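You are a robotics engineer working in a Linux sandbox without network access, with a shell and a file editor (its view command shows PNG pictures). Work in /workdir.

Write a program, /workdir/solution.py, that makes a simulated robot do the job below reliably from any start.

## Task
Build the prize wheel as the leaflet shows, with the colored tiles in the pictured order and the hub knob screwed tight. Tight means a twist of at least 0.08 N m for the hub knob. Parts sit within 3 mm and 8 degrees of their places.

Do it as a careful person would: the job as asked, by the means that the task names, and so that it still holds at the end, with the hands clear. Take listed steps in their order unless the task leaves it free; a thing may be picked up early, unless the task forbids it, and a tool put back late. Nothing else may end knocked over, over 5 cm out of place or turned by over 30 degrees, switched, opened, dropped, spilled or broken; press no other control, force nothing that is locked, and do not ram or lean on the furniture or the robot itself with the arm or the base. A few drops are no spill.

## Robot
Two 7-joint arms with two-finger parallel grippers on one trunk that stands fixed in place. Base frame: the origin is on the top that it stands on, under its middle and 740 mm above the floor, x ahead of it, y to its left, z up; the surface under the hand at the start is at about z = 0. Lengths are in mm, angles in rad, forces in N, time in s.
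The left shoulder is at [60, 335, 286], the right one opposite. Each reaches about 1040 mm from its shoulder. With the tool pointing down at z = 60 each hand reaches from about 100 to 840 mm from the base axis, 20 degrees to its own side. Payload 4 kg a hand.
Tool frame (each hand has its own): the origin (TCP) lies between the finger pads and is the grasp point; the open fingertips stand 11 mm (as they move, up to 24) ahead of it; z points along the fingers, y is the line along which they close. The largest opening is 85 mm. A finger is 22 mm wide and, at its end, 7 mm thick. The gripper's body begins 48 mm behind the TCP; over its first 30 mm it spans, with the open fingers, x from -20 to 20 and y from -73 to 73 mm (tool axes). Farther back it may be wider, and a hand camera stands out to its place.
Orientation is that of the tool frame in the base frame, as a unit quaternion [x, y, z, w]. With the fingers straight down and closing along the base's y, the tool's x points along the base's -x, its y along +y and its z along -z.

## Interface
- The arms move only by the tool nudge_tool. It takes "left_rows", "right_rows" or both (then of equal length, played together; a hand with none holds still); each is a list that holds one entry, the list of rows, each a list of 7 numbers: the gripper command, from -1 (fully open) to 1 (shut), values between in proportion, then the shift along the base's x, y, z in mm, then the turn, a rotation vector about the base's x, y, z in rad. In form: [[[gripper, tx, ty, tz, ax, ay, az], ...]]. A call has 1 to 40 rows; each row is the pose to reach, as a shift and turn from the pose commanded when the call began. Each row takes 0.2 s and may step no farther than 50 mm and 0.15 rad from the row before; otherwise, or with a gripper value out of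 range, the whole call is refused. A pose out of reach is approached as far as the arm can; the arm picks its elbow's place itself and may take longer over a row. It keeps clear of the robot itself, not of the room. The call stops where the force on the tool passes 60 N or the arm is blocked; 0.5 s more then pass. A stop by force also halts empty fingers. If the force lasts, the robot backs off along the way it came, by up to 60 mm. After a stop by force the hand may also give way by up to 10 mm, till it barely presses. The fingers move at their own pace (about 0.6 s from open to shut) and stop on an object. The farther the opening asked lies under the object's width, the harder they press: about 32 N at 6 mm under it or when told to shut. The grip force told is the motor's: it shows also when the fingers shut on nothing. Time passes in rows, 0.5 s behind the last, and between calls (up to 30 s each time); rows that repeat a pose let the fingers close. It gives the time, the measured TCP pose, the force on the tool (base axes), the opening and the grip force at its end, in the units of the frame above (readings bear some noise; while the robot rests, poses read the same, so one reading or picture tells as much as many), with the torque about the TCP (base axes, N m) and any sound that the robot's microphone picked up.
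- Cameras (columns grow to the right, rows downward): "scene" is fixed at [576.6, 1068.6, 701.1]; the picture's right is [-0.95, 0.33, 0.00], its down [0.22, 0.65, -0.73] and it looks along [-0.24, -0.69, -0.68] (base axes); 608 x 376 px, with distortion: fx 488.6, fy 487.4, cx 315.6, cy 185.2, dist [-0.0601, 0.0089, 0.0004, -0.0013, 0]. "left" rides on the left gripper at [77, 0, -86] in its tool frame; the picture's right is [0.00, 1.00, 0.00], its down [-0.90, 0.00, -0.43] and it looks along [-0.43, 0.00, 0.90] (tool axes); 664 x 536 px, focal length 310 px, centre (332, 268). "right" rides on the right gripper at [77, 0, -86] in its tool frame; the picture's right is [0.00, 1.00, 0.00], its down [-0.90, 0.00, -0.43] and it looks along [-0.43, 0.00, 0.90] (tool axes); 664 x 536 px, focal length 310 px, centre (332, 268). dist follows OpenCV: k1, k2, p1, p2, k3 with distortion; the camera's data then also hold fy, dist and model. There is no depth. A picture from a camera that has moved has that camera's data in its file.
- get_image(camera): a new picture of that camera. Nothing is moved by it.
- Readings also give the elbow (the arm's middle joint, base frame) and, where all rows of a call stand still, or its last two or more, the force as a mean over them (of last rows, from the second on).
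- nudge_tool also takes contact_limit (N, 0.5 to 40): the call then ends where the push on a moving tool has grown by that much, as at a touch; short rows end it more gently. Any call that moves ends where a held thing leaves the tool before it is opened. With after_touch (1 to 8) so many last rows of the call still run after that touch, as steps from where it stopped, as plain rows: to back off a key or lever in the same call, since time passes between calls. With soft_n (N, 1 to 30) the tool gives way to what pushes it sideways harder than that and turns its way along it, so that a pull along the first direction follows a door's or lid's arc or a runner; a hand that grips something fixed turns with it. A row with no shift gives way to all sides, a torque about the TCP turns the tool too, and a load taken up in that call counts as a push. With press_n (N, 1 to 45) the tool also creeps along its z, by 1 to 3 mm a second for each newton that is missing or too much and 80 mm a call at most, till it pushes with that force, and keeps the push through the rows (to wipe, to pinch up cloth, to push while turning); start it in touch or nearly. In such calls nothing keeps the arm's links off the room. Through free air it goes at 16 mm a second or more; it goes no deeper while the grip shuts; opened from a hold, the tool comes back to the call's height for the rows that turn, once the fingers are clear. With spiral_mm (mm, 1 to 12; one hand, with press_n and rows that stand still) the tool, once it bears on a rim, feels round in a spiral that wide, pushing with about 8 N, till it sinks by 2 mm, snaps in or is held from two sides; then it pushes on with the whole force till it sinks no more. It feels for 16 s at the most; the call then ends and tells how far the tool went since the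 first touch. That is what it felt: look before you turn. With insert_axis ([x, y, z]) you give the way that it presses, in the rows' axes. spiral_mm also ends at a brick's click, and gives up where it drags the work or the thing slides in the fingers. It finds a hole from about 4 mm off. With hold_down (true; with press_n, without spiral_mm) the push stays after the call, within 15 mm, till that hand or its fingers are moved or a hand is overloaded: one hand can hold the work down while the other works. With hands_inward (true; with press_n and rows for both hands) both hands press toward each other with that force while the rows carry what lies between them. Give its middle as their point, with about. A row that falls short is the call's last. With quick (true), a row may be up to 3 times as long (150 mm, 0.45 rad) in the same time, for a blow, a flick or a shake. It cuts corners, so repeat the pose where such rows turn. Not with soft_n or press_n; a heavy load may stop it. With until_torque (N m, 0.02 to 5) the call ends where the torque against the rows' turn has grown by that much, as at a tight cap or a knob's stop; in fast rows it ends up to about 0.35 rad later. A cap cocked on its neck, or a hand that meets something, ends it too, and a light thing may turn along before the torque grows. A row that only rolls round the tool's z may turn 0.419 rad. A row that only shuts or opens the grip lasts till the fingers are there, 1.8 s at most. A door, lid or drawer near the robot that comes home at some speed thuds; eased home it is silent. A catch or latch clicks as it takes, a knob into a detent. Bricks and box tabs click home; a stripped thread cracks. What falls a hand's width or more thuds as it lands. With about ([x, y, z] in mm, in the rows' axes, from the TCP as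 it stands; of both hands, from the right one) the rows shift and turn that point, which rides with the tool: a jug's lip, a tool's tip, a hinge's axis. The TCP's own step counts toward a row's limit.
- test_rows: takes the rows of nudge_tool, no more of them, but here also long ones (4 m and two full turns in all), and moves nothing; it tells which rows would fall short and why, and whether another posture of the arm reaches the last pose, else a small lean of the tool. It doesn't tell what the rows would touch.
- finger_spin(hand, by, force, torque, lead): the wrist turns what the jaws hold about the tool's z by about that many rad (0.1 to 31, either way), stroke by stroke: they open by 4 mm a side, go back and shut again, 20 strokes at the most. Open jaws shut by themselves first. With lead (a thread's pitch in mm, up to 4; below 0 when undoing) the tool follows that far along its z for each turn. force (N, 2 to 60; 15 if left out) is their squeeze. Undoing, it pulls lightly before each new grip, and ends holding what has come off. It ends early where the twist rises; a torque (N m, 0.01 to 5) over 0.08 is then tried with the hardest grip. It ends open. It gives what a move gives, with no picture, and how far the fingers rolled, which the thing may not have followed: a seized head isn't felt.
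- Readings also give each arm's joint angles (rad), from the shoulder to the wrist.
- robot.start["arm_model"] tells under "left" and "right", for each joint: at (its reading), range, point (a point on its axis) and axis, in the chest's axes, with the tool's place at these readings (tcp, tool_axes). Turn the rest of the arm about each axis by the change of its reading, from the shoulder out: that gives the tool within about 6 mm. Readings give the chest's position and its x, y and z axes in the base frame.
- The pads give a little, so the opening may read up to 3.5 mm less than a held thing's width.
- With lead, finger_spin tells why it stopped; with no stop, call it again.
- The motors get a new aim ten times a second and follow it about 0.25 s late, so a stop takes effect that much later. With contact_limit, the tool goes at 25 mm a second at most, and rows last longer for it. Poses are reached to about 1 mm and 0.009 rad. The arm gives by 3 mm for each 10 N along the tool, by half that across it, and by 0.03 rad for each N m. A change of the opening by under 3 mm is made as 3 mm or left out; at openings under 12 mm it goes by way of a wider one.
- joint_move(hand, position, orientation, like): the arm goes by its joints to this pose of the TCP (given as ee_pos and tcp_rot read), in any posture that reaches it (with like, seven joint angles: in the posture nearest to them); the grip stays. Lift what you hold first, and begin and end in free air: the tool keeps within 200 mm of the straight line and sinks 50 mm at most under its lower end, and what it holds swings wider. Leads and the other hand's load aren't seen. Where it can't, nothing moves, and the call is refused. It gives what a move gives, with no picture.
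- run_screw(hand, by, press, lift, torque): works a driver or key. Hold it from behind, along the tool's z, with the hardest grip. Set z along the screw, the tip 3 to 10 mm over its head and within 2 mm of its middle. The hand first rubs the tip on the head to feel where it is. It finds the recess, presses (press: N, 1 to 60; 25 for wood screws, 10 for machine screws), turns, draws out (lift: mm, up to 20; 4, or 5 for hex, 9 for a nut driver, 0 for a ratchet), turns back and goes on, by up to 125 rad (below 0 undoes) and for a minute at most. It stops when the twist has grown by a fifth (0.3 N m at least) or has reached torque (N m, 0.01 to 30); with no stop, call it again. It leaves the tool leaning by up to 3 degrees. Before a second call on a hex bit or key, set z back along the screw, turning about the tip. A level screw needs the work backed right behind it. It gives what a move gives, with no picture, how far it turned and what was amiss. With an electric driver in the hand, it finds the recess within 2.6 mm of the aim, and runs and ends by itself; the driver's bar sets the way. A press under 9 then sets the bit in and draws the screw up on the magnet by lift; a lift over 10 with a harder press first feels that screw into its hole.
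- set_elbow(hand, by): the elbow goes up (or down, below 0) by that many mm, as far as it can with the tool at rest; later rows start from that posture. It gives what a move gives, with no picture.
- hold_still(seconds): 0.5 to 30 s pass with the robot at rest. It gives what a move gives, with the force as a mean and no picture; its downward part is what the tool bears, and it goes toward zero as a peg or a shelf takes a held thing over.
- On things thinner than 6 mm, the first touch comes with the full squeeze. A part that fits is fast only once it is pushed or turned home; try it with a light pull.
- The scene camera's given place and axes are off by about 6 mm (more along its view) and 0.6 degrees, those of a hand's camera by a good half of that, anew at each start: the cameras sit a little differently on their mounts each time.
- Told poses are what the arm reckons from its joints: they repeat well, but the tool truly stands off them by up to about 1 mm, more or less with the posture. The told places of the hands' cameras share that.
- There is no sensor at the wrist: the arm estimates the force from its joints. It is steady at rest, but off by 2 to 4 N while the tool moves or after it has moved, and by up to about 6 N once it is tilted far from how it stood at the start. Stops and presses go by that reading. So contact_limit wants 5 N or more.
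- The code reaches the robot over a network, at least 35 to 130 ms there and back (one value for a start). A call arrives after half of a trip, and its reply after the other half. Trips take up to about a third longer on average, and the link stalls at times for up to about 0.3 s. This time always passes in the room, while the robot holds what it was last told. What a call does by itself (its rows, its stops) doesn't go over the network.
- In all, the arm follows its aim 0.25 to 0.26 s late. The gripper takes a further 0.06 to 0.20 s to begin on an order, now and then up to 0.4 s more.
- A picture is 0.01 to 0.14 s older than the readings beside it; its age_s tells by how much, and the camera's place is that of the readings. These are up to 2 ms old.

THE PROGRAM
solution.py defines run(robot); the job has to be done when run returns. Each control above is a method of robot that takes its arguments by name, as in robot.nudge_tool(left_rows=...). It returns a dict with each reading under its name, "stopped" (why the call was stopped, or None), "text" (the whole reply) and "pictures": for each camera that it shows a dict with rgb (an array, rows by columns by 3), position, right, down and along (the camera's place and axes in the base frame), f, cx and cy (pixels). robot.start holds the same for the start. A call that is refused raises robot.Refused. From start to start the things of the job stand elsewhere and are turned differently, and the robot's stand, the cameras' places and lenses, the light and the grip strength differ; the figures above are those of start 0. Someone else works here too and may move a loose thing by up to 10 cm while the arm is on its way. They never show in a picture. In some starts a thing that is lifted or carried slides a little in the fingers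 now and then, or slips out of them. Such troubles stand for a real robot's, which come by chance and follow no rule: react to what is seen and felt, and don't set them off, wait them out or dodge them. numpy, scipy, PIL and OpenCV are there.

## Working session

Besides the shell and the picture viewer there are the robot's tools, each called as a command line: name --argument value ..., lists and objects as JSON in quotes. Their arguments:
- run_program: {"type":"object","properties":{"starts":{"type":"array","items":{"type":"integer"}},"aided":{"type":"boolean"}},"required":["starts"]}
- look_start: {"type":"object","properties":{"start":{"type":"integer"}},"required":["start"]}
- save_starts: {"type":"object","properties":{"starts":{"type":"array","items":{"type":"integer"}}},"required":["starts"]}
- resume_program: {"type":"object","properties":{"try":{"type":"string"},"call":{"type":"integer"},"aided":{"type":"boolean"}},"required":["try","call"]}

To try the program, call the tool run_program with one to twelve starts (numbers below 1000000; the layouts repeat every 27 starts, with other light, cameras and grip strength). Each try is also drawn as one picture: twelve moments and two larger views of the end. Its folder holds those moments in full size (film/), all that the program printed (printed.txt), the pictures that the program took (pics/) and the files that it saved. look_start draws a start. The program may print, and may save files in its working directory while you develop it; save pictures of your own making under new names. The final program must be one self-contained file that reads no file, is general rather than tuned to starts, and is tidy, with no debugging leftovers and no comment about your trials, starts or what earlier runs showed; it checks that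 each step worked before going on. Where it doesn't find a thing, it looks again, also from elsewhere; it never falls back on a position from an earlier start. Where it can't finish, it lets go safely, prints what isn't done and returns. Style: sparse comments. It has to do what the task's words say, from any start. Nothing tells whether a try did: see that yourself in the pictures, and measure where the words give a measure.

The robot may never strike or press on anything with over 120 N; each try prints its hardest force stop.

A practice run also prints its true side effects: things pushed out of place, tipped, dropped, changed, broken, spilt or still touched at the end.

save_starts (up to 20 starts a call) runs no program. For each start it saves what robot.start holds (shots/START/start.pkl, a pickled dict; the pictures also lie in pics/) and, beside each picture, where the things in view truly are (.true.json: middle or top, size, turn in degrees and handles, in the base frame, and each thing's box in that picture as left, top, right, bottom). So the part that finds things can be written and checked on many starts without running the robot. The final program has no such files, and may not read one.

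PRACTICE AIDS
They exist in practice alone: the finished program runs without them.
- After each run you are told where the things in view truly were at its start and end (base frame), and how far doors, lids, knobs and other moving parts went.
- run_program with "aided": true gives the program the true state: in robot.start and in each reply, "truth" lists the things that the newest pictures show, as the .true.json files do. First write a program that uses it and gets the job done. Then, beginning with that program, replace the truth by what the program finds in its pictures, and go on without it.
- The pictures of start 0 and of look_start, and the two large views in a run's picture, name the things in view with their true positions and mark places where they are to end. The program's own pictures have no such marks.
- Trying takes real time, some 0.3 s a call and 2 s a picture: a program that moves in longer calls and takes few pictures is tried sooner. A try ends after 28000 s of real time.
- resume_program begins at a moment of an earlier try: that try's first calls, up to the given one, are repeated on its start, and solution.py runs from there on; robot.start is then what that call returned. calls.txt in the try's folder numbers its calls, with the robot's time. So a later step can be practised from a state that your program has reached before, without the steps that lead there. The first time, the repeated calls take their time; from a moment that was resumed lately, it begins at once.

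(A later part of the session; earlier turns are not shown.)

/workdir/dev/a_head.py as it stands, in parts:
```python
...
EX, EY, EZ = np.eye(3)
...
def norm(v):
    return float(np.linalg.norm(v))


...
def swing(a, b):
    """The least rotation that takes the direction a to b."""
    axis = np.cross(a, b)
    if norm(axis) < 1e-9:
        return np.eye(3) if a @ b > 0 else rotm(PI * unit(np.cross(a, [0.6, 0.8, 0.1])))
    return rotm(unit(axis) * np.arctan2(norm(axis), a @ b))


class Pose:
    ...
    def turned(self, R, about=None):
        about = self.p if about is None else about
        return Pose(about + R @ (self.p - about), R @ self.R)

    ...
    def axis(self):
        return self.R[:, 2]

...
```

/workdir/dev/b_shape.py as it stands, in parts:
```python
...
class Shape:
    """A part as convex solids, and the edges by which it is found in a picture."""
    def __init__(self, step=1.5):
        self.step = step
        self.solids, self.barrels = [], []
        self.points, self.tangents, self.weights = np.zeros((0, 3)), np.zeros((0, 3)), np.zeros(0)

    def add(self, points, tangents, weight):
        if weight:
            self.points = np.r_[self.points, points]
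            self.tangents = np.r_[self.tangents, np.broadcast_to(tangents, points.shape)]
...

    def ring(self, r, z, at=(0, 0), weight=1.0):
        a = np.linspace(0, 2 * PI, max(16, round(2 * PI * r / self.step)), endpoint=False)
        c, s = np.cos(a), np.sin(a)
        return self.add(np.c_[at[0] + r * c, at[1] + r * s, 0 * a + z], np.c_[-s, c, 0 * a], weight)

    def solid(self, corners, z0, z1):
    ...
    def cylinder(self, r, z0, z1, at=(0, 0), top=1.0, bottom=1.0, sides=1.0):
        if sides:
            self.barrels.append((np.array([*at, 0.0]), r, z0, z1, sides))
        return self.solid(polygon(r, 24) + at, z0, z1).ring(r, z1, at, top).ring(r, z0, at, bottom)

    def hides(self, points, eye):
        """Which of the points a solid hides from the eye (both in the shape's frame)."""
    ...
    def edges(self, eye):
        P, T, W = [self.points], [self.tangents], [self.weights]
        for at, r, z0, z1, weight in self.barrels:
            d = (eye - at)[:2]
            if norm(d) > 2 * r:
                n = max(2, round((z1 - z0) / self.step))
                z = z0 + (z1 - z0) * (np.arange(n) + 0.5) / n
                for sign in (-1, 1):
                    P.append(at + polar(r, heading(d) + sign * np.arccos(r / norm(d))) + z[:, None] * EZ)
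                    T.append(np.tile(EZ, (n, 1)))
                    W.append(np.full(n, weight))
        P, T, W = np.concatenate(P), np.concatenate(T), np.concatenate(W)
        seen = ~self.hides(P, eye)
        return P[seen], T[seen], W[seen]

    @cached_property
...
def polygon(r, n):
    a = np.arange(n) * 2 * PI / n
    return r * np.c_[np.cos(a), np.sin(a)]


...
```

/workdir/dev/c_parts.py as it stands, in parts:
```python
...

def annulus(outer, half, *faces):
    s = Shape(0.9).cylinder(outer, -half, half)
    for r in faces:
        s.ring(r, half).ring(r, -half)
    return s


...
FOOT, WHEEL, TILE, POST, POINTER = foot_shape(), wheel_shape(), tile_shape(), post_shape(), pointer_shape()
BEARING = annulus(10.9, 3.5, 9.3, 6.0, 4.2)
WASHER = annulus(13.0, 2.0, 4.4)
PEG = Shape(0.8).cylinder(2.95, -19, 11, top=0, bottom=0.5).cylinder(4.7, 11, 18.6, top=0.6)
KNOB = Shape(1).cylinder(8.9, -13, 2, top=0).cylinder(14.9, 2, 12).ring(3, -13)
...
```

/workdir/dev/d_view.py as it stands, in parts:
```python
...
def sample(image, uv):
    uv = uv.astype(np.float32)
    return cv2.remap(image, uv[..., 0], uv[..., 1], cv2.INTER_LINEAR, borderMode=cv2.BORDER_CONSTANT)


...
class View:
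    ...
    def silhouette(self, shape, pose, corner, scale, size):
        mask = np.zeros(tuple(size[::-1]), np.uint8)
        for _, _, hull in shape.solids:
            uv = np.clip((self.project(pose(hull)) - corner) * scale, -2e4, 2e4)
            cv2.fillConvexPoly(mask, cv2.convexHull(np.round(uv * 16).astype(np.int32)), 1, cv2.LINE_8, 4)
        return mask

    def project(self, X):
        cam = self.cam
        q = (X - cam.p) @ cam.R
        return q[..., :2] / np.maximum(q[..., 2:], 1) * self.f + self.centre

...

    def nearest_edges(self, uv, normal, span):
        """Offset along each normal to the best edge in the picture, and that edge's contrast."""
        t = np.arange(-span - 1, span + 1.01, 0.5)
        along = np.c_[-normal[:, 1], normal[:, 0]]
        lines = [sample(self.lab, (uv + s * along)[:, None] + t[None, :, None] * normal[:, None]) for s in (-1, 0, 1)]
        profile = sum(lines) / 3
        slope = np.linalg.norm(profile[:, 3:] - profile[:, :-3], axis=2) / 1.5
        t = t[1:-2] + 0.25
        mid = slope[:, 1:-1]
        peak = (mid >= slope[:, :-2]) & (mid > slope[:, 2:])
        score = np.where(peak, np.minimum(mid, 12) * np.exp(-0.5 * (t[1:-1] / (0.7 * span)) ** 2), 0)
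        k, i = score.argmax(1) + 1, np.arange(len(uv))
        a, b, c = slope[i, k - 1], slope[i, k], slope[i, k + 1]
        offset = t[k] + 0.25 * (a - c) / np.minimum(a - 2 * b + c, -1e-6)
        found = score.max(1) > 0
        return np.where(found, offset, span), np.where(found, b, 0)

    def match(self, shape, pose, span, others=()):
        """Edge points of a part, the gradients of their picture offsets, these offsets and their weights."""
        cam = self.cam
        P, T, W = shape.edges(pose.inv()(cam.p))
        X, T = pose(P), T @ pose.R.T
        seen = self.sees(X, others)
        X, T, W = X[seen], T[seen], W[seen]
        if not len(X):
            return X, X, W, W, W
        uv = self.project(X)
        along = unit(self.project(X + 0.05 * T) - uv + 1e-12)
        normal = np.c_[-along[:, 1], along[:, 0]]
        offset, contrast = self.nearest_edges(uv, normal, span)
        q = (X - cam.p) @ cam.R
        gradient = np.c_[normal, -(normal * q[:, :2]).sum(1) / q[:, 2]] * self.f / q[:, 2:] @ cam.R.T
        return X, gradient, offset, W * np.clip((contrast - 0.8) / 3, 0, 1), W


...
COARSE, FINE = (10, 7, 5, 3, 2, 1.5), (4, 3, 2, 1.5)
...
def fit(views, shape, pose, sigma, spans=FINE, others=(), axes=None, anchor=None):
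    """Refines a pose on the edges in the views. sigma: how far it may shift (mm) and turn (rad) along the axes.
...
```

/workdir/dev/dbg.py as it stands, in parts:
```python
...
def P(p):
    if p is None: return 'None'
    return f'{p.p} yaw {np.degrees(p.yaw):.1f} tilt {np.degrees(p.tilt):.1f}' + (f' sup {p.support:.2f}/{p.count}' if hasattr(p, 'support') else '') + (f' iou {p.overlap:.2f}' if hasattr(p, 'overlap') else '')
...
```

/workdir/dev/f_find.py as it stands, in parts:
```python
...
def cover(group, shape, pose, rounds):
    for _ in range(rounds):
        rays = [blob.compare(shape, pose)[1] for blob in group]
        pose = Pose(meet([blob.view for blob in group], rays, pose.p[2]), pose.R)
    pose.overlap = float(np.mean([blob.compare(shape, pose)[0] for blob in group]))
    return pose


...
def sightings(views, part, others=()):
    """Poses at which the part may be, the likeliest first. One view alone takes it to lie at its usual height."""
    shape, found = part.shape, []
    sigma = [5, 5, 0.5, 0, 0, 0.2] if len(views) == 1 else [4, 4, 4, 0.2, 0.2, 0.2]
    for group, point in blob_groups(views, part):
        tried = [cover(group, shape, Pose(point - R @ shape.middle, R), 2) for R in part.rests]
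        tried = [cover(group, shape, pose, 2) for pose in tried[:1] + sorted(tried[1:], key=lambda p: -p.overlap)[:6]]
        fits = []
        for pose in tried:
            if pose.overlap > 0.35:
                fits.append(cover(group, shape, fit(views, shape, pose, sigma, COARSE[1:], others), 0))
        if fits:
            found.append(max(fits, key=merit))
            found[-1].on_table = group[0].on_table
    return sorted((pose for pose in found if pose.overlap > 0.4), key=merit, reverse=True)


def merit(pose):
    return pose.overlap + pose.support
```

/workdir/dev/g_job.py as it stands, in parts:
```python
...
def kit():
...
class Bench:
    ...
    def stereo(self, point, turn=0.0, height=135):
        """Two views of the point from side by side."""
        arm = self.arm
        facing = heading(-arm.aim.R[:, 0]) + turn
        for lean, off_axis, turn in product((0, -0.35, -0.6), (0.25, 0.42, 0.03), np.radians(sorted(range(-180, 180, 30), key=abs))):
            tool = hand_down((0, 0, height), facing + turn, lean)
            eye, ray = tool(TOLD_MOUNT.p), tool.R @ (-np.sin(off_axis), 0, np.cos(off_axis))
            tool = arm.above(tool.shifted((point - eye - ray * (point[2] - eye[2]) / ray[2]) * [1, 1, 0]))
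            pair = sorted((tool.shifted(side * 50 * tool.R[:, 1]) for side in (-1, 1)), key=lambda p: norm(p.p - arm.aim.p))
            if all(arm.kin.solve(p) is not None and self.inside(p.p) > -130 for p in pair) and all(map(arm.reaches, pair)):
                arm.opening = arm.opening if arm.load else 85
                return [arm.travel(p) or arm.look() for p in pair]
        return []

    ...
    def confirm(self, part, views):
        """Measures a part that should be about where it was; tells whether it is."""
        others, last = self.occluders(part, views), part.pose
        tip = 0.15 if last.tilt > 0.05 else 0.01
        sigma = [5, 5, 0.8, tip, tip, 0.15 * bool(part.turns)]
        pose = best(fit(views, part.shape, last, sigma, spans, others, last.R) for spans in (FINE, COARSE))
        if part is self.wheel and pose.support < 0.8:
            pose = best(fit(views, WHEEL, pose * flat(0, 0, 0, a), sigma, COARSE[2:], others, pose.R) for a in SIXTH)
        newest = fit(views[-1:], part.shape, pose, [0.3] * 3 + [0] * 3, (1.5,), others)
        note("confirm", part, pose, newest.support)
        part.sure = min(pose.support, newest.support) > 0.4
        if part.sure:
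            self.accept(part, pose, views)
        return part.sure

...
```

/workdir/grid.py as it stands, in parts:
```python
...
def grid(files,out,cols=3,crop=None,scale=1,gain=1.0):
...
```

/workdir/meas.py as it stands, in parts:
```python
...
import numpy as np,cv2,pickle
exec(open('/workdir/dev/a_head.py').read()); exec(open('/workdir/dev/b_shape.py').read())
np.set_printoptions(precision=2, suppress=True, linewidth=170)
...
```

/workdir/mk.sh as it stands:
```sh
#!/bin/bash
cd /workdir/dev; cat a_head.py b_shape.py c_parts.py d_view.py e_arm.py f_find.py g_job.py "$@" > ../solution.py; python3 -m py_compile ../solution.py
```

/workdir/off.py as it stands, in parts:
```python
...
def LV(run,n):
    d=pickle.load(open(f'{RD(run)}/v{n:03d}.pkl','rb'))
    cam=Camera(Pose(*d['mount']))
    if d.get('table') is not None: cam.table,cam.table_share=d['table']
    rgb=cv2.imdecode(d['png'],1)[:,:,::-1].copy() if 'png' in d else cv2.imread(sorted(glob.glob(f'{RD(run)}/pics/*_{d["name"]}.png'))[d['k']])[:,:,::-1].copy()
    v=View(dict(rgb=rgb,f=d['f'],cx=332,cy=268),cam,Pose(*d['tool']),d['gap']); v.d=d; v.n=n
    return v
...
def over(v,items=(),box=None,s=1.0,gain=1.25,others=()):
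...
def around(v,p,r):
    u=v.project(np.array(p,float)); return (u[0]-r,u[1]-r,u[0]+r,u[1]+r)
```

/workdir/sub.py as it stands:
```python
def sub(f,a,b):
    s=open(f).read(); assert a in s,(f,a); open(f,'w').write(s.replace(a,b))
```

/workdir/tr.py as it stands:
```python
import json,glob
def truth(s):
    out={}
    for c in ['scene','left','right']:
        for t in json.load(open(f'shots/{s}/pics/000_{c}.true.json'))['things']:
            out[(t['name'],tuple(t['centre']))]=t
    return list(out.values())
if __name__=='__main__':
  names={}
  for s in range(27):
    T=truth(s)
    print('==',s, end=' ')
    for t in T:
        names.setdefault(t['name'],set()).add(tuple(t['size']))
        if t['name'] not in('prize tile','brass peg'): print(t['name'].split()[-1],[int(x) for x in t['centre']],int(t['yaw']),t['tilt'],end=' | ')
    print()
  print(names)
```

View /workdir/v/a.png

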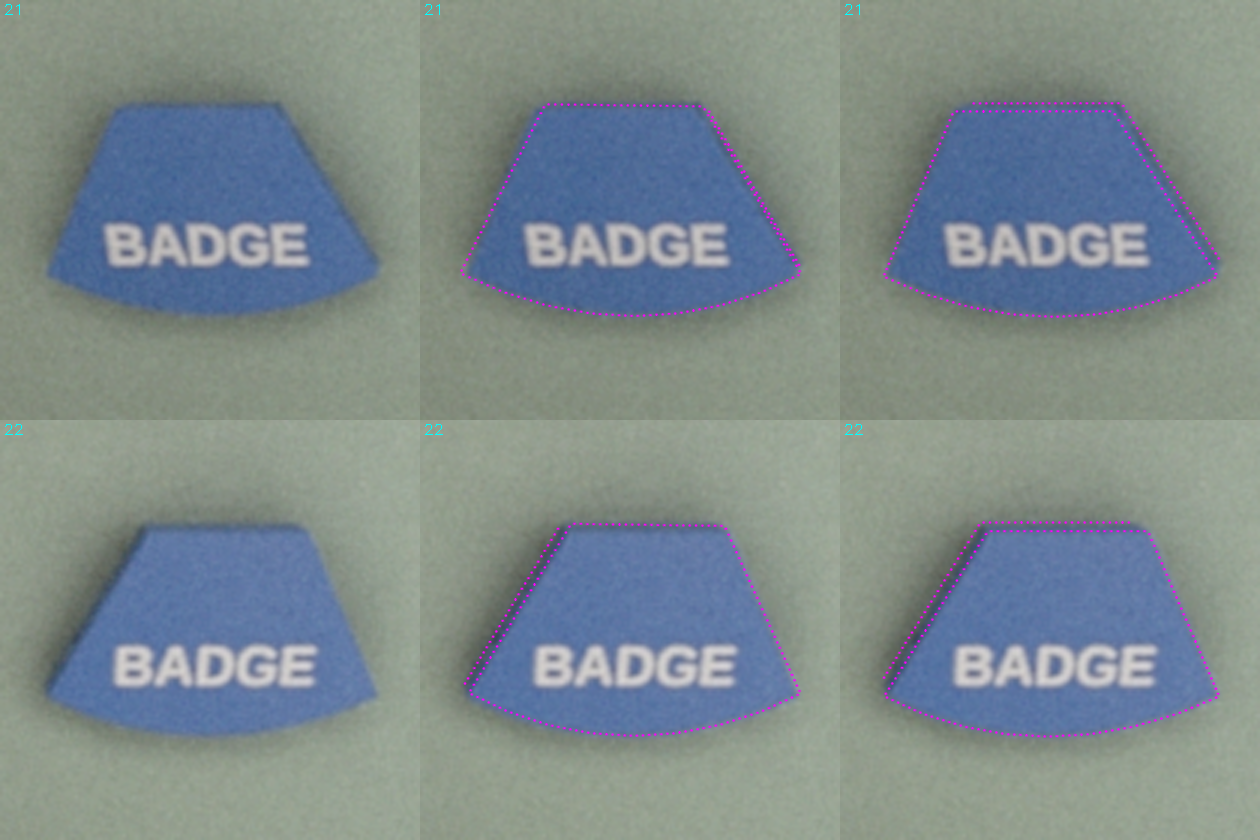

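```bash
cd /workdir && python3 -c "
from tr import *
for t in truth(3): print(t)
" | cut -c1-260 | head -30; grep -h recognise runs/020_start3/printed.txt; nproc
```

```text
{'name': 'prize wheel foot', 'centre': [359.0, 331.0, 36.0], 'size': [219.0, 150.0, 73.0], 'yaw': -131.0, 'tilt': 0, 'foot_top_z': [0.0, 73.0], 'box': [547, 96, 664, 268]}
{'name': 'ball bearing', 'centre': [433.0, 674.0, 16.0], 'size': [22.0, 22.0, 7.0], 'yaw': -133.0, 'tilt': 26, 'foot_top_z': [6.0, 25.0]}
{'name': 'wooden wheel', 'centre': [617.0, 460.0, 16.0], 'size': [200.0, 200.0, 32.0], 'yaw': -125.0, 'tilt': 0, 'foot_top_z': [0.0, 32.0], 'handles': [[617.0, 460.0, 22.0]], 'box': [563, 305, 664, 420]}
{'name': 'prize tile', 'centre': [274.0, 146.0, 7.0], 'size': [80.0, 49.0, 13.0], 'yaw': -153.0, 'tilt': 0, 'foot_top_z': [0.0, 13.0], 'box': [435, 42, 497, 129]}
{'name': 'brass peg', 'centre': [470.0, 647.0, 27.0], 'size': [10.0, 10.0, 38.0], 'yaw': -135.0, 'tilt': 0, 'foot_top_z': [8.0, 46.0]}
{'name': 'prize tile', 'centre': [150.0, 271.0, 7.0], 'size': [80.0, 49.0, 13.0], 'yaw': -165.0, 'tilt': 0, 'foot_top_z': [0.0, 13.0]}
{'name': 'brass peg', 'centre': [442.0, 619.0, 27.0], 'size': [10.0, 10.0, 38.0], 'yaw': -135.0, 'tilt': 0, 'foot_top_z': [8.0, 46.0]}
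{'name': 'prize tile', 'centre': [144.0, 136.0, 7.0], 'size': [80.0, 49.0, 13.0], 'yaw': -129.0, 'tilt': 0, 'foot_top_z': [0.0, 13.0]}
{'name': 'brass peg', 'centre': [414.0, 590.0, 27.0], 'size': [10.0, 10.0, 38.0], 'yaw': -135.0, 'tilt': 0, 'foot_top_z': [8.0, 46.0]}
{'name': 'prize tile', 'centre': [182.0, 71.0, 7.0], 'size': [80.0, 49.0, 13.0], 'yaw': -131.0, 'tilt': 0, 'foot_top_z': [0.0, 13.0], 'box': [376, 0, 433, 18]}
{'name': 'brass peg', 'centre': [385.0, 562.0, 27.0], 'size': [10.0, 10.0, 38.0], 'yaw': -135.0, 'tilt': 0, 'foot_top_z': [8.0, 46.0]}
{'name': 'prize tile', 'centre': [220.0, 206.0, 7.0], 'size': [80.0, 49.0, 13.0], 'yaw': -128.0, 'tilt': 0, 'foot_top_z': [0.0, 13.0], 'box': [507, 0, 590, 68]}
{'name': 'brass peg', 'centre': [357.0, 534.0, 27.0], 'size': [10.0, 10.0, 38.0], 'yaw': -135.0, 'tilt': 0, 'foot_top_z': [8.0, 46.0]}
{'name': 'prize tile', 'centre': [36.0, 199.0, 7.0], 'size': [80.0, 49.0, 13.0], 'yaw': -123.0, 'tilt': 0, 'foot_top_z': [0.0, 13.0]}
{'name': 'brass peg', 'centre': [329.0, 506.0, 27.0], 'size': [10.0, 10.0, 38.0], 'yaw': -135.0, 'tilt': 0, 'foot_top_z': [8.0, 46.0]}
{'name': 'nylon washer', 'centre': [391.0, 627.0, 17.0], 'size': [26.0, 26.0, 4.0], 'yaw': -135.0, 'tilt': 0, 'foot_top_z': [15.0, 19.0]}
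[19 v3] recognise wheel True [617.93 460.4   -0.49] yaw 54.5 tilt 0.0
[41 v8] recognise rack True [382.74 616.12  -1.11] yaw -135.0 tilt 0.0
[46 v10] recognise washer True [391.23 627.23  15.87] yaw -135.0 tilt 0.0
[46 v10] recognise bearing True [433.08 674.67  14.63] yaw -137.1 tilt 24.3
[46 v10] recognise knob True [325.63 554.8   18.43] yaw -135.0 tilt 0.0
[66 v12] recognise stand True [196.95 408.55   2.98] yaw 44.9 tilt 10.8
[66 v12] recognise post True [231.85 441.15  42.2 ] yaw 44.1 tilt 0.0
[66 v12] recognise pointer True [168.71 380.98  21.29] yaw -135.5 tilt 0.0
[70 v14] recognise pink tile True [273.95 146.59   6.33] yaw 117.1 tilt 0.0
[70 v14] recognise purple tile True [181.11  70.86   9.5 ] yaw 138.2 tilt 9.5
[70 v14] recognise green tile True [219.88 207.25   4.7 ] yaw 142.0 tilt 0.0
[76 v16] recognise blue tile True [148.99 271.31   4.88] yaw 105.4 tilt 0.0
[79 v18] recognise yellow tile True [143.67 136.98   4.76] yaw 141.3 tilt 2.9
[82 v20] recognise orange tile True [ 35.27 199.93   4.71] yaw 146.7 tilt 0.0
[87 v22] recognise foot True [381.66 357.47  -0.94] yaw -130.6 tilt 0.0
2
```

```bash
cd /workdir && python3 - <<'E'
from sub import sub
sub('dev/d_view.py','''        X, T, W = X[seen], T[seen], W[seen]
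        if not len(X):
            return X, X, W, W, W
        uv = self.project(X)
''','''        seen[seen] = ~self.near_outline(shape, pose, self.project(X[seen]))
        X, T, W = X[seen], T[seen], W[seen]
        if not len(X):
            return X, X, W, W, W
        uv = self.project(X)
''')
sub('dev/d_view.py','''    def nearest_edges(self''','''    def near_outline(self, shape, pose, uv):
        """Which points lie so little inside the outline that they would be taken for it."""
        if not len(uv):
            return np.zeros(0, bool)
        corner = np.floor(uv.min(0)) - 6
        mask = self.silhouette(shape, pose, corner, 2, (2 * (uv.max(0) - corner + 6)).astype(int))
        depth = sample(cv2.distanceTransform(mask, cv2.DIST_L2, 3), 2 * (uv - corner)[None])[0] / 2
        return (depth > 1.1) & (depth < 3.8)

    def nearest_edges(self''')
E
cat > ev.py <<'E'
from off import *
import re,tr,json
NAMES={'bearing':'ball bearing','washer':'nylon washer','knob':'knob','post':'pointer post','pointer':'pointer','tile':'prize tile'}
def cases(kinds=None):
    for d in sorted(glob.glob('/workdir/runs/020_start*')):
        s=int(d.split('start')[1]); T=tr.truth(s)
        for l in open(d+'/printed.txt'):
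            m=re.match(r'\[\d+ v(\d+)\] recognise (.*?) (True|False) \[(.*?)\]',l)
            if m and m[2].split()[-1] in (kinds or NAMES):
                yield d.split('/')[-1],s,int(m[1]),m[2],np.array(m[4].split(),float),T
def parts():
    foot,bearing,wheel,tiles,pegs,washer,knob,post,pointer=kit()
    return {p.name:p for p in [foot,bearing,wheel,*tiles,pegs[0],washer,knob,post,pointer]}
def true_of(T,name,near):
    k=NAMES[name.split()[-1]]
    c=[t for t in T if (t['name'].endswith(k))]
    c=min(c,key=lambda t:norm(t['centre']-near)) if c else None
    return c if c and norm(c['centre']-near)<150 else None
E
cat > t1.py <<'E'
from ev import *
PT=parts()
for run,s,n,name,p,T in cases(sys.argv[1:]):
    vs=[LV(run,n-1),LV(run,n)]; part=PT[name]; t=true_of(T,name,p)
    fs=sightings(vs,part)
    if not fs: print(s,n,name,'none', t and t['centre']); continue
    f=fs[0]
    up=f.turned(swing(f.axis,EZ*np.sign(f.axis[2])))
    lv=fit(vs,part.shape,up,[4,4,4,0,0,0.2],COARSE[2:])
    print(s,n,name[:7].ljust(7),f'free {f.p} t{np.degrees(f.tilt):.0f} s{f.support:.2f} o{f.overlap:.2f} | level {lv.p} s{lv.support:.2f} |',t and (t['centre'],t['tilt']), [f'{merit(g):.2f}' for g in fs[1:]])
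E
time python3 t1.py bearing washer knob post pointer
```

```text
1 7 washer  free [ 697.08 -318.85   17.41] t8 s0.93 o0.97 | level [ 697.03 -318.89   16.74] s0.84 | ([698.0, -320.0, 17.0], 0) ['1.00', '0.92', '0.77']
1 7 bearing free [ 738.61 -372.06   10.95] t12 s0.76 o0.92 | level [ 738.08 -372.07   11.08] s0.72 | ([739.0, -373.0, 12.0], 0) ['1.16', '0.77']
1 7 knob    free [ 645.47 -263.48   20.14] t3 s0.86 o0.88 | level [ 645.53 -263.04   19.91] s0.78 | None []
1 9 post none None
1 9 pointer free [ 454.83 -107.35   22.12] t12 s0.75 o0.88 | level [ 454.05 -108.51   22.47] s0.88 | None ['1.63']
1 11 post none None
10 7 washer  free [ 697.74 -320.58   17.67] t4 s0.99 o0.95 | level [ 697.75 -320.57   17.47] s0.96 | ([698.0, -320.0, 17.0], 0) ['1.16', '0.80']
10 7 bearing free [ 739.87 -374.64   12.2 ] t8 s0.71 o0.90 | level [ 739.64 -374.66   12.44] s0.63 | ([740.0, -374.0, 12.0], 0) ['1.08', '0.80']
10 7 knob    free [ 637.36 -259.18   19.73] t5 s0.80 o0.88 | level [ 637.4  -258.5    19.45] s0.73 | None []
10 9 post none [511.0, -160.0, 44.0]
10 9 pointer free [454.41 -89.49  21.31] t1 s0.91 o0.81 | level [454.35 -89.56  21.33] s0.92 | ([467.0, -101.0, 22.0], 0) ['1.39']
10 11 post none [511.0, -160.0, 44.0]
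11 14 washer  free [392.74 627.8   16.09] t21 s0.79 o0.61 | level [392.49 627.77  16.69] s0.70 | ([393.0, 628.0, 17.0], 0) []
11 14 bearing free [436.43 673.11  13.97] t31 s0.57 o0.69 | level [436.78 672.83  10.92] s0.49 | ([437.0, 675.0, 15.0], 21) ['0.91', '0.73']
11 14 knob    free [371.51 616.65  25.64] t139 s0.91 o0.90 | level [373.41 616.05  25.33] s0.30 | None []
11 16 post    free [231.25 439.84  43.42] t0 s0.81 o0.79 | level [231.24 439.88  43.52] s0.79 | ([231.0, 440.0, 44.0], 0) []
11 16 pointer free [172.89 367.57  20.95] t3 s0.90 o0.88 | level [172.91 367.54  20.97] s0.77 | None ['1.79', '1.34']
18 8 washer  free [390.92 626.83  17.2 ] t6 s0.93 o0.96 | level [390.96 626.78  16.79] s0.87 | ([391.0, 627.0, 17.0], 0) ['1.09']
18 8 bearing free [434.77 675.3   15.37] t6 s0.63 o0.82 | level [434.76 675.51  16.18] s0.55 | ([434.0, 675.0, 15.0], 24) ['1.17']
18 8 knob    free [335.54 560.32  20.44] t66 s0.80 o0.88 | level [336.79 560.04  18.98] s0.34 | None []
18 10 post    free [230.91 440.13  44.68] t0 s0.91 o0.86 | level [230.93 440.12  44.62] s0.91 | None []
18 10 pointer free [174.3  393.82  24.04] t2 s0.97 o0.86 | level [174.13 393.91  23.89] s0.90 | None ['1.83']
21 7 washer  free [392.6  630.18  15.95] t14 s0.92 o0.96 | level [392.7  630.    16.32] s0.87 | ([393.0, 629.0, 17.0], 0) []
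21 7 bearing free [426.99 666.07  16.91] t26 s0.68 o0.86 | level [427.38 666.8   15.62] s0.41 | ([427.0, 662.0, 19.0], 0) ['1.10']
21 7 knob    free [360.   604.07  20.31] t68 s0.75 o0.88 | level [360.95 604.55  18.36] s0.24 | None []
21 9 post    free [231.42 441.21  43.44] t0 s0.83 o0.74 | level [231.43 441.19  43.43] s0.83 | None ['0.78']
21 9 pointer free [171.15 381.04  21.35] t1 s0.98 o0.82 | level [171.13 381.07  21.34] s0.98 | None ['1.67']
25 10 washer  free [390.35 626.92  17.62] t4 s0.99 o0.97 | level [390.34 626.92  17.33] s0.93 | ([391.0, 627.0, 17.0], 0) ['1.35', '0.88']
25 10 bearing free [425.07 664.15  21.25] t29 s0.73 o0.93 | level [424.87 664.04  19.17] s0.68 | ([426.0, 664.0, 19.0], 0) ['1.12', '0.94']
25 10 knob    free [307.23 527.55  20.97] t178 s0.84 o0.87 | level [307.55 527.67  21.03] s0.76 | None []
25 12 post none None
25 12 pointer free [163.04 384.94  22.78] t3 s0.85 o0.89 | level [163.03 384.85  22.72] s0.82 | None ['1.73']
25 14 post none None
3 10 washer  free [391.32 627.18  17.51] t8 s0.89 o0.95 | level [391.29 627.15  16.31] s0.89 | ([391.0, 627.0, 17.0], 0) ['0.79']
3 10 bearing free [433.11 674.57  16.57] t22 s0.53 o0.71 | level [433.16 674.63  16.54] s0.36 | ([433.0, 674.0, 16.0], 26) ['1.07']
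3 10 knob    free [320.95 554.15  18.94] t38 s0.81 o0.87 | level [325.66 554.83  18.51] s0.83 | None []
3 12 post    free [231.87 441.15  42.13] t0 s0.86 o0.82 | level [231.87 441.14  42.06] s0.85 | None []
3 12 pointer free [168.71 380.97  21.26] t1 s0.85 o0.89 | level [168.74 380.93  21.3 ] s0.86 | None ['1.73']
4 8 washer  free [399.65 616.31  20.68] t90 s0.85 o0.74 | level [399.05 614.97  19.71] s0.32 | ([400.0, 616.0, 20.0], 90) ['1.23', '0.93']
4 8 bearing free [444.43 683.5   12.3 ] t3 s0.78 o0.91 | level [444.53 683.28  12.49] s0.76 | ([444.0, 683.0, 12.0], 0) ['1.22']
4 8 knob    free [391.55 600.01   8.31] t10 s0.68 o0.80 | level [393.07 600.     8.06] s0.66 | None []
4 10 post    free [231.51 440.23  43.43] t0 s0.91 o0.86 | level [231.52 440.22  43.45] s0.91 | None []
4 10 pointer free [158.21 382.27  22.29] t0 s0.98 o0.87 | level [158.21 382.28  22.25] s0.98 | None ['1.85']
8 8 washer  free [390.34 627.53  16.31] t4 s0.96 o0.96 | level [390.33 627.52  16.07] s0.94 | ([391.0, 627.0, 17.0], 0) []
8 8 bearing free [435.26 681.32  11.6 ] t9 s0.70 o0.93 | level [435.4  681.38  10.65] s0.71 | ([436.0, 681.0, 12.0], 0) ['1.13']
8 8 knob    free [251.73 604.06  11.29] t68 s0.80 o0.88 | level [250.73 604.06   9.17] s0.30 | None []
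8 10 post    free [231.46 441.05  42.95] t0 s0.85 o0.84 | level [231.47 441.05  43.09] s0.79 | None []
8 10 pointer free [178.62 383.61  22.16] t1 s0.76 o0.88 | level [178.65 383.57  21.96] s0.76 | None ['1.64']
real	0m18.839s
user	0m18.592s
sys	0m0.528s
```

```bash
cd /workdir && cat > t1.py <<'E'
from ev import *
PT=parts(); ims=[]
for run,s,n,name,p,T in cases(['bearing']):
    if s not in (11,18,21,25,3): continue
    N=max(int(f[-7:-4]) for f in glob.glob(RD(run)+'/v*.pkl'))
    t=true_of(T,name,p)
    for k in (n-1,n,N-3,N-2,N-1,N):
        v=LV(run,k); v.n=f'{s}:{k}'
        ims.append(over(v,[],around(v,t['centre'],35),3,1.5))
grid(ims,'v/a.png',6)
E
python3 t1.py
```

```text
Traceback (most recent call last):
  File "/workdir/t1.py", line 9, in <module>
    ims.append(over(v,[],around(v,t['centre'],35),3,1.5))
               ~~~~^^^^^^^^^^^^^^^^^^^^^^^^^^^^^^^^^^^^^
  File "/workdir/off.py", line 33, in over
    im=cv2.resize(im,None,fx=s,fy=s,interpolation=cv2.INTER_CUBIC if s>=1 else cv2.INTER_AREA); im=(255*(im/255.)**(1/gain)).astype(np.uint8)
cv2.error: OpenCV(4.12.0) /io/opencv/modules/imgproc/src/resize.cpp:4208: error: (-215:Assertion failed) !ssize.empty() in function 'resize'
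```

View /workdir/v/a.png

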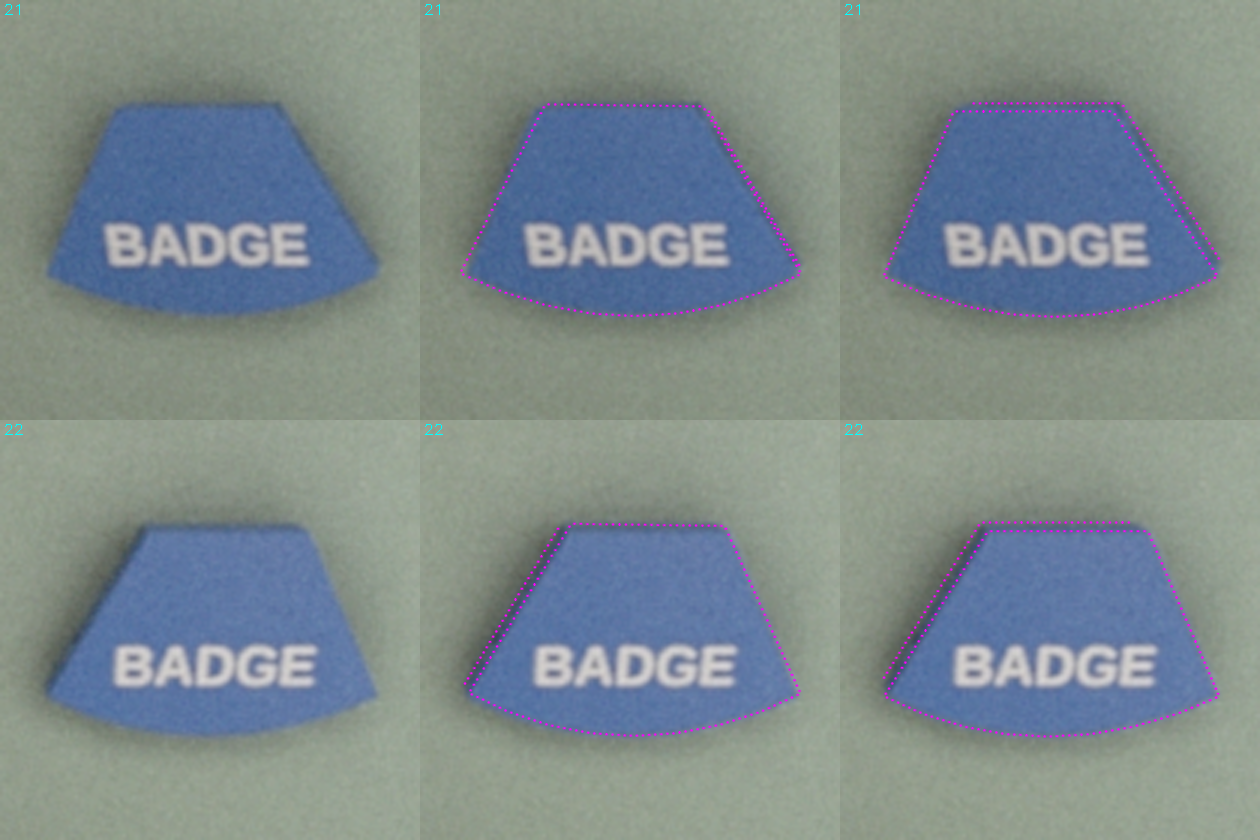

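```bash
cd /workdir && sed -i 's/(11,18,21,25,3)/(18,21,25,3)/' t1.py && python3 t1.py
```

```text
(no output)
```

View /workdir/v/a.png

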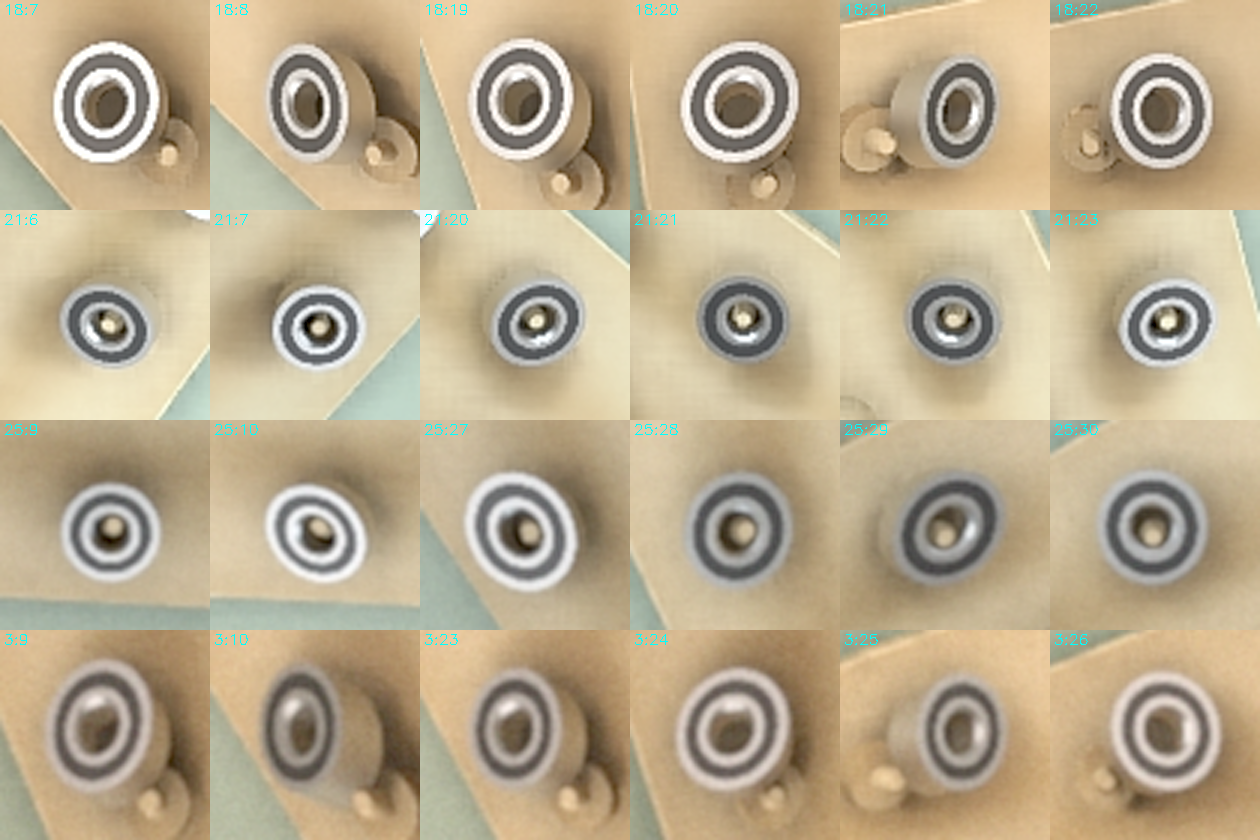

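```bash
cd /workdir && python3 - <<'E'
from sub import sub
f='dev/b_shape.py'
sub(f,'''        self.points, self.tangents, self.weights = np.zeros((0, 3)), np.zeros((0, 3)), np.zeros(0)

    def add(self, points, tangents, weight):
        if weight:
''','''        self.points, self.tangents = np.zeros((0, 3)), np.zeros((0, 3))
        self.weights, self.shades = np.zeros(0), np.zeros(0)

    def add(self, points, tangents, weight, shade=0):
        """An edge; its shade is 1 where it is known to be lighter on its right, and -1 on its left."""
        if weight:
            self.shades = np.r_[self.shades, np.full(len(points), shade)]
''')
sub(f,'''    def ring(self, r, z, at=(0, 0), weight=1.0):''','''    def ring(self, r, z, at=(0, 0), weight=1.0, shade=0):''')
sub(f,'''np.c_[-s, c, 0 * a], weight)''','''np.c_[-s, c, 0 * a], weight, shade)''')
sub(f,'''        seen = ~self.hides(P, eye)
        return P[seen], T[seen], W[seen]
''','''        shades = np.pad(self.shades, (0, len(W) - len(self.shades)))
        seen = ~self.hides(P, eye)
        return P[seen], T[seen], W[seen], shades[seen]

    @cached_property
    def patch(self):
        """The hulls of what shows the part's own colour."""
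        return [hull for _, _, hull in self.solids]
''')
f='dev/c_parts.py'
sub(f,'''def annulus(outer, half, *faces):
    s = Shape(0.9).cylinder(outer, -half, half)
    for r in faces:
        s.ring(r, half).ring(r, -half)
    return s
''','''def bearing_shape():
    """Its side mirrors the surroundings, so it is known by the light and dark rings on its faces."""
    s = Shape(0.9).cylinder(10.9, -3.5, 3.5, top=0.7, bottom=0.1, sides=0.1)
    for side in (-1, 1):
        for r, weight, shade in ((9.3, 1, 1), (6.0, 1, -1), (4.2, 0.3, 1)):
            s.ring(r, 3.5 * side, weight=weight, shade=shade * side)
    s.patch = Shape().solid(polygon(10.9, 24), 2.5, 3.5).patch
    return s
''')
sub(f,'''BEARING = annulus(10.9, 3.5, 9.3, 6.0, 4.2)
WASHER = annulus(13.0, 2.0, 4.4)
''','''BEARING = bearing_shape()
WASHER = Shape(0.9).cylinder(13, -2, 2).ring(4.4, 2, shade=1).ring(4.4, -2, shade=-1)
''')
f='dev/d_view.py'
sub(f,'''        for _, _, hull in shape.solids:
            uv''','''        for hull in shape.patch:
            uv''')
sub(f,'''    def nearest_edges(self, uv, normal, span):''','''    def nearest_edges(self, uv, normal, shades, span):''')
sub(f,'''        slope = np.linalg.norm(profile[:, 3:] - profile[:, :-3], axis=2) / 1.5
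''','''        rise = (profile[:, 3:] - profile[:, :-3]) / 1.5
        slope = np.where(shades[:, None], np.maximum(rise[..., 0] * shades[:, None], 0), np.linalg.norm(rise, axis=2))
''')
sub(f,'''        P, T, W = shape.edges(''','''        P, T, W, shades = shape.edges(''')
sub(f,'''        seen[seen] = ~self.near_outline(shape, pose, self.project(X[seen]))
        X, T, W = X[seen], T[seen], W[seen]
''','''        plain = seen & (shades == 0)
        seen[plain] = ~self.near_outline(shape, pose, self.project(X[plain]))
        X, T, W, shades = X[seen], T[seen], W[seen], shades[seen]
''')
sub(f,'self.nearest_edges(uv, normal, span)','self.nearest_edges(uv, normal, shades, span)')
E
cat > t1.py <<'E'
from ev import *
PT=parts()
for run,s,n,name,p,T in cases(sys.argv[1:]):
  N=max(int(f[-7:-4]) for f in glob.glob(RD(run)+'/v*.pkl'))
  for ks in [(n-1,n)]+([(N-3,N-2),(N-1,N)] if s!=11 else []):
    vs=[LV(run,k) for k in ks]; part=PT[name]; t=true_of(T,name,p)
    fs=sightings(vs,part)
    if not fs: print(s,n,name,'none', t and t['centre']); continue
    f=fs[0]
    up=f.turned(swing(f.axis,EZ*np.sign(f.axis[2])))
    lv=fit(vs,part.shape,up,[4,4,4,0,0,0.2],COARSE[2:])
    print(s,ks[1],name[:7].ljust(7),f'free {f.p} t{np.degrees(f.tilt):.0f} s{f.support:.2f} o{f.overlap:.2f} | level z{lv.p[2]:.1f} s{lv.support:.2f} |',t and (t['centre'],t['tilt']), [f'{merit(g):.2f}' for g in fs[1:2]])
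E
python3 t1.py bearing
```

```text
1 7 bearing free [ 738.21 -372.15   10.57] t3 s0.86 o0.94 | level z10.8 s0.80 | ([739.0, -373.0, 12.0], 0) ['0.92']
1 21 bearing free [ 738.37 -372.51   10.68] t2 s0.82 o0.93 | level z10.7 s0.80 | ([739.0, -373.0, 12.0], 0) ['0.91']
1 23 bearing free [ 738.4  -372.71   10.83] t1 s0.77 o0.93 | level z10.9 s0.78 | ([739.0, -373.0, 12.0], 0) ['0.92']
10 7 bearing free [ 739.81 -374.83   11.57] t6 s0.65 o0.90 | level z12.6 s0.59 | ([740.0, -374.0, 12.0], 0) ['0.85']
10 21 bearing free [ 739.73 -375.01   12.01] t1 s0.69 o0.93 | level z12.0 s0.70 | ([740.0, -374.0, 12.0], 0) ['0.83']
10 23 bearing free [ 740.   -374.62   11.74] t6 s0.65 o0.93 | level z11.6 s0.68 | ([740.0, -374.0, 12.0], 0) ['0.84']
11 14 bearing free [437.29 673.73  14.29] t21 s0.72 o0.90 | level z10.5 s0.39 | ([437.0, 675.0, 15.0], 21) ['0.86']
18 8 bearing free [434.19 674.26  15.37] t24 s0.87 o0.96 | level z9.9 s0.56 | ([434.0, 675.0, 15.0], 24) ['0.91']
18 20 bearing free [434.23 674.43  14.95] t23 s0.85 o0.96 | level z14.3 s0.49 | ([434.0, 675.0, 15.0], 24) ['0.91']
18 22 bearing free [434.24 674.29  15.07] t24 s0.86 o0.93 | level z10.3 s0.48 | ([434.0, 675.0, 15.0], 24) ['0.89']
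21 7 bearing free [426.95 664.27  17.4 ] t3 s0.83 o0.94 | level z17.5 s0.82 | ([427.0, 662.0, 19.0], 0) ['0.81']
21 21 bearing free [427.14 663.46  18.05] t1 s0.87 o0.92 | level z18.1 s0.85 | ([427.0, 662.0, 19.0], 0) ['0.82']
21 23 bearing free [426.61 663.71  18.39] t1 s0.80 o0.91 | level z18.4 s0.77 | ([427.0, 662.0, 19.0], 0) ['0.83']
25 10 bearing free [424.83 664.15  18.39] t5 s0.75 o0.94 | level z18.7 s0.77 | ([426.0, 664.0, 19.0], 0) ['0.96']
25 28 bearing free [425.21 664.07  19.21] t1 s0.77 o0.96 | level z19.3 s0.76 | ([426.0, 664.0, 19.0], 0) ['0.89']
25 30 bearing free [425.1  663.83  18.06] t1 s0.76 o0.93 | level z18.0 s0.76 | ([426.0, 664.0, 19.0], 0) ['0.89']
3 10 bearing free [433.02 675.02  14.25] t26 s0.63 o0.92 | level z14.0 s0.31 | ([433.0, 674.0, 16.0], 26) ['0.88']
3 24 bearing free [433.09 674.36  16.07] t27 s0.65 o0.94 | level z13.6 s0.40 | ([433.0, 674.0, 16.0], 26) ['0.87']
3 26 bearing free [433.   674.54  15.8 ] t26 s0.65 o0.94 | level z11.1 s0.43 | ([433.0, 674.0, 16.0], 26) ['0.87']
4 8 bearing free [444.57 683.43  12.13] t1 s0.83 o0.95 | level z12.2 s0.80 | ([444.0, 683.0, 12.0], 0) ['0.96']
4 22 bearing free [444.48 683.48  12.48] t2 s0.79 o0.96 | level z12.6 s0.75 | ([444.0, 683.0, 12.0], 0) ['0.98']
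4 24 bearing free [444.62 683.16  11.39] t1 s0.87 o0.96 | level z11.5 s0.85 | ([444.0, 683.0, 12.0], 0) ['0.89']
8 8 bearing free [435.45 681.63  10.02] t2 s0.81 o0.95 | level z10.2 s0.78 | ([436.0, 681.0, 12.0], 0) ['0.88']
8 22 bearing free [435.42 681.17  10.95] t2 s0.81 o0.96 | level z11.0 s0.80 | ([436.0, 681.0, 12.0], 0) ['0.88']
8 24 bearing free [435.36 680.85  10.31] t1 s0.82 o0.96 | level z10.4 s0.81 | ([436.0, 681.0, 12.0], 0) ['0.87']
```

```bash
cd /workdir && python3 - <<'E'
from sub import sub
f='dev/f_find.py'
sub(f,'''        if fits:
            found.append(max(fits, key=merit))
            found[-1].on_table = group[0].on_table
''','''        if fits:
            pose = max(fits, key=merit)
            if abs(pose.axis[2]) > 0.7:
                level = pose.turned(swing(pose.axis, EZ * np.sign(pose.axis[2])))
                level = cover(group, shape, fit(views, shape, level, [*sigma[:3], 0, 0, 0.2], COARSE[2:], others), 0)
                pose = level if merit(level) > merit(pose) - 0.16 else pose
            pose.on_table = group[0].on_table
            found.append(pose)
''')
f='dev/g_job.py'
sub(f,"(0.25, 0.42, 0.03)","(0.4, 0.22, 0.03)")
sub(f,"side * 50 * tool.R[:, 1]","side * 65 * tool.R[:, 1]")
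sub(f,"tip = 0.15 if last.tilt > 0.05 else 0.01","tip = 0.02 if last.tilt > 0.05 else 0.005")
E
./mk.sh dbg.py; echo /workdir/runs/021_start0/ck138.pkl > resume.txt
```

```text
(no output)
```

resume_program --try "021_start0" --call 138

```text
start 0: the program crashed; ended at 246 s after 59 calls; force stops 0; side effects: wheel yellow is still touched; picture: runs/022_start0/film.png
truly, at the start (base frame, mm): prize wheel foot middle [359.0, 322.0, 36.0], turned -147.0 degrees; ball bearing middle [427.0, 662.0, 19.0], turned -135.0 degrees; wooden wheel middle [587.0, 496.0, 16.0], turned -135.0 degrees; prize tile middle [274.0, 154.0, 7.0], turned -134.0 degrees; brass peg middle [470.0, 647.0, 27.0], turned -135.0 degrees; prize tile middle [144.0, 273.0, 7.0], turned -152.0 degrees; brass peg middle [442.0, 619.0, 27.0], turned -135.0 degrees; prize tile middle [103.0, 104.0, 7.0], turned -122.0 degrees; brass peg middle [414.0, 590.0, 27.0], turned -135.0 degrees; prize tile middle [187.0, 53.0, 7.0], turned -113.0 degrees; brass peg middle [385.0, 562.0, 27.0], turned -135.0 degrees; prize tile middle [193.0, 186.0, 7.0], turned -147.0 degrees; brass peg middle [357.0, 534.0, 27.0], turned -135.0 degrees; prize tile middle [28.0, 210.0, 7.0], turned -120.0 degrees; brass peg middle [329.0, 506.0, 27.0], turned -135.0 degrees; nylon washer middle [391.0, 627.0, 17.0], turned -135.0 degrees
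truly, at the end (base frame, mm): prize wheel foot middle [359.0, 322.0, 36.0], turned -147.0 degrees; wooden wheel middle [388.0, 341.0, 41.0], turned -146.0 degrees; prize tile middle [362.0, 288.0, 35.0], turned -27.0 degrees; brass peg middle [470.0, 647.0, 27.0], turned -135.0 degrees; prize tile middle [421.0, 292.0, 35.0], turned 33.0 degrees; brass peg middle [442.0, 619.0, 27.0], turned -135.0 degrees; prize tile middle [104.0, 104.0, 107.0], turned -122.0 degrees; brass peg middle [414.0, 590.0, 27.0], turned -135.0 degrees; prize tile middle [187.0, 53.0, 7.0], turned -113.0 degrees; brass peg middle [385.0, 562.0, 27.0], turned -135.0 degrees; prize tile middle [193.0, 186.0, 7.0], turned -147.0 degrees; brass peg middle [357.0, 534.0, 27.0], turned -135.0 degrees; prize tile middle [28.0, 210.0, 7.0], turned -120.0 degrees; brass peg middle [329.0, 506.0, 27.0], turned -135.0 degrees; nylon washer middle [391.0, 627.0, 17.0], turned -135.0 degrees; pointer post middle [231.0, 440.0, 44.0], turned -135.0 degrees
Traceback (most recent call last):
  File "solution.py", line 1530, in run
    job.run()
    ~~~~~~~^^
  File "solution.py", line 1433, in run
    raise Trouble(f"the {part.name} is not in its place")
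<run_path>.Trouble: the yellow tile is not in its place
```

```bash
cd /workdir && cat runs/022_start0/log.txt | cut -c1-200; tail -12 runs/022_start0/calls.txt
```

```text
[0 v0] CHECKPOINT 138 blue tile
[0 v0] plan blue tile 13.14 [ 7.73  0.   10.96] yaw 180.0 tilt 145.0 80.40
[176 v1] confirm blue tile [143.07 273.4    5.48] yaw 118.0 tilt 0.2 sup 0.73/215 0.71
[178 v2] confirm blue tile [143.06 272.64   6.65] yaw 118.0 tilt 0.3 sup 0.62/432 0.68
[202 v4] recognise blue tile True [550.95 494.94   5.54] yaw 0.4 tilt 0.0
[202 v4] plan blue tile 4.14 [ 0.    0.   20.92] yaw 90.0 tilt 180.0 49
[207 v5] confirm blue tile [551.05 494.54   5.3 ] yaw 0.2 tilt 0.1 sup 0.81/176 0.81
[208 v6] confirm blue tile [550.9  494.71   5.54] yaw 0.4 tilt 0.1 sup 0.86/344 0.81
[217 v7] held blue tile [419.78 290.54  57.21] yaw -56.9 tilt 1.8 sup 0.94/146 [ 0.02  0.18 -0.14] [-0.01  1.84  0.11]
[217 v7] confirm wheel [387.67 340.97  24.79] yaw -146.6 tilt 0.2 sup 0.86/437 0.86
[218 v8] held blue tile [420.5  291.63  45.37] yaw -56.4 tilt 0.3 sup 0.97/146 [ 0.23  0.07 -0.36] [-0.07  0.16 -0.08]
[218 v8] confirm wheel [387.59 341.07  24.92] yaw -146.7 tilt 0.2 sup 0.81/398 0.81
[221 v8] touch blue tile [ 1.16  0.4  -0.44] [-1.8, -1.0, 2.3]
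[225 v9] confirm wheel [386.93 341.48  25.31] yaw -146.2 tilt 1.7 sup 0.89/695 0.88
[225 v9] confirm blue tile [421.23 292.3   36.6 ] yaw -57.1 tilt 0.2 sup 0.89/133 0.88
[225 v9] seated blue tile [ 1.23  0.28 -0.21] 0.87
[225 v9] CHECKPOINT 177 yellow tile
[225 v9] plan yellow tile 5.27 [ 0.    1.56 20.85] yaw 90.0 tilt 175.0 49
[231 v9]     swivel left [ 0.47  0.58 -1.35  2.35  0.78  0.91 -0.25]
[231 v10] confirm yellow tile [103.14 104.57   5.88] yaw 148.4 tilt 0.1 sup 0.87/177 0.88
[232 v10]     swivel left [ 0.71  0.69 -1.04  2.44  1.06  0.73 -0.5 ]
[232 v11] confirm yellow tile [103.19 104.68   5.85] yaw 148.4 tilt 0.3 sup 0.88/353 0.94
[235 v11]     swivel left [ 0.81  0.78 -0.92  2.46  1.26  0.67 -0.67]
[237 v11]     swivel left [ 0.81  0.78 -0.92  2.46  1.26  0.67 -0.67]
[238 v11]     swivel left [ 0.72  0.7  -1.03  2.44  1.08  0.72 -0.52]
[238 v11] TROUBLE there is no way to bring the yellow tile to its place
[240 v11]     swivel left [ 0.47  0.56 -1.34  2.34  0.76  0.91 -0.23]
[240 v11] TROUBLE there is no way to bring the yellow tile to its place
[241 v11]     swivel left [ 0.47  0.56 -1.34  2.35  0.76  0.91 -0.23]
[241 v11] TROUBLE there is no way to bring the yellow tile to its place
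[242 v11]     swivel left [ 0.47  0.56 -1.34  2.35  0.76  0.91 -0.23]
[242 v11] TROUBLE there is no way to bring the yellow tile to its place
[244 v11]     swivel left [ 0.47  0.56 -1.34  2.35  0.76  0.91 -0.23]
[244 v11] TROUBLE there is no way to bring the yellow tile to its place
[245 v11]     swivel left [ 0.47  0.56 -1.34  2.35  0.76  0.91 -0.23]
[245 v11] TROUBLE there is no way to bring the yellow tile to its place
[246 v11]     swivel left [ 0.47  0.56 -1.34  2.35  0.76  0.91 -0.23]
[246 v11] TROUBLE the yellow tile is not in its place
186 238.4 s test_rows
187 240.2 s nudge_tool
188 240.3 s test_rows
189 241.4 s nudge_tool
190 241.5 s test_rows
191 242.5 s nudge_tool
192 242.6 s test_rows
193 243.6 s nudge_tool
194 243.8 s test_rows
195 244.8 s nudge_tool
196 244.9 s test_rows
197 245.9 s nudge_tool
```

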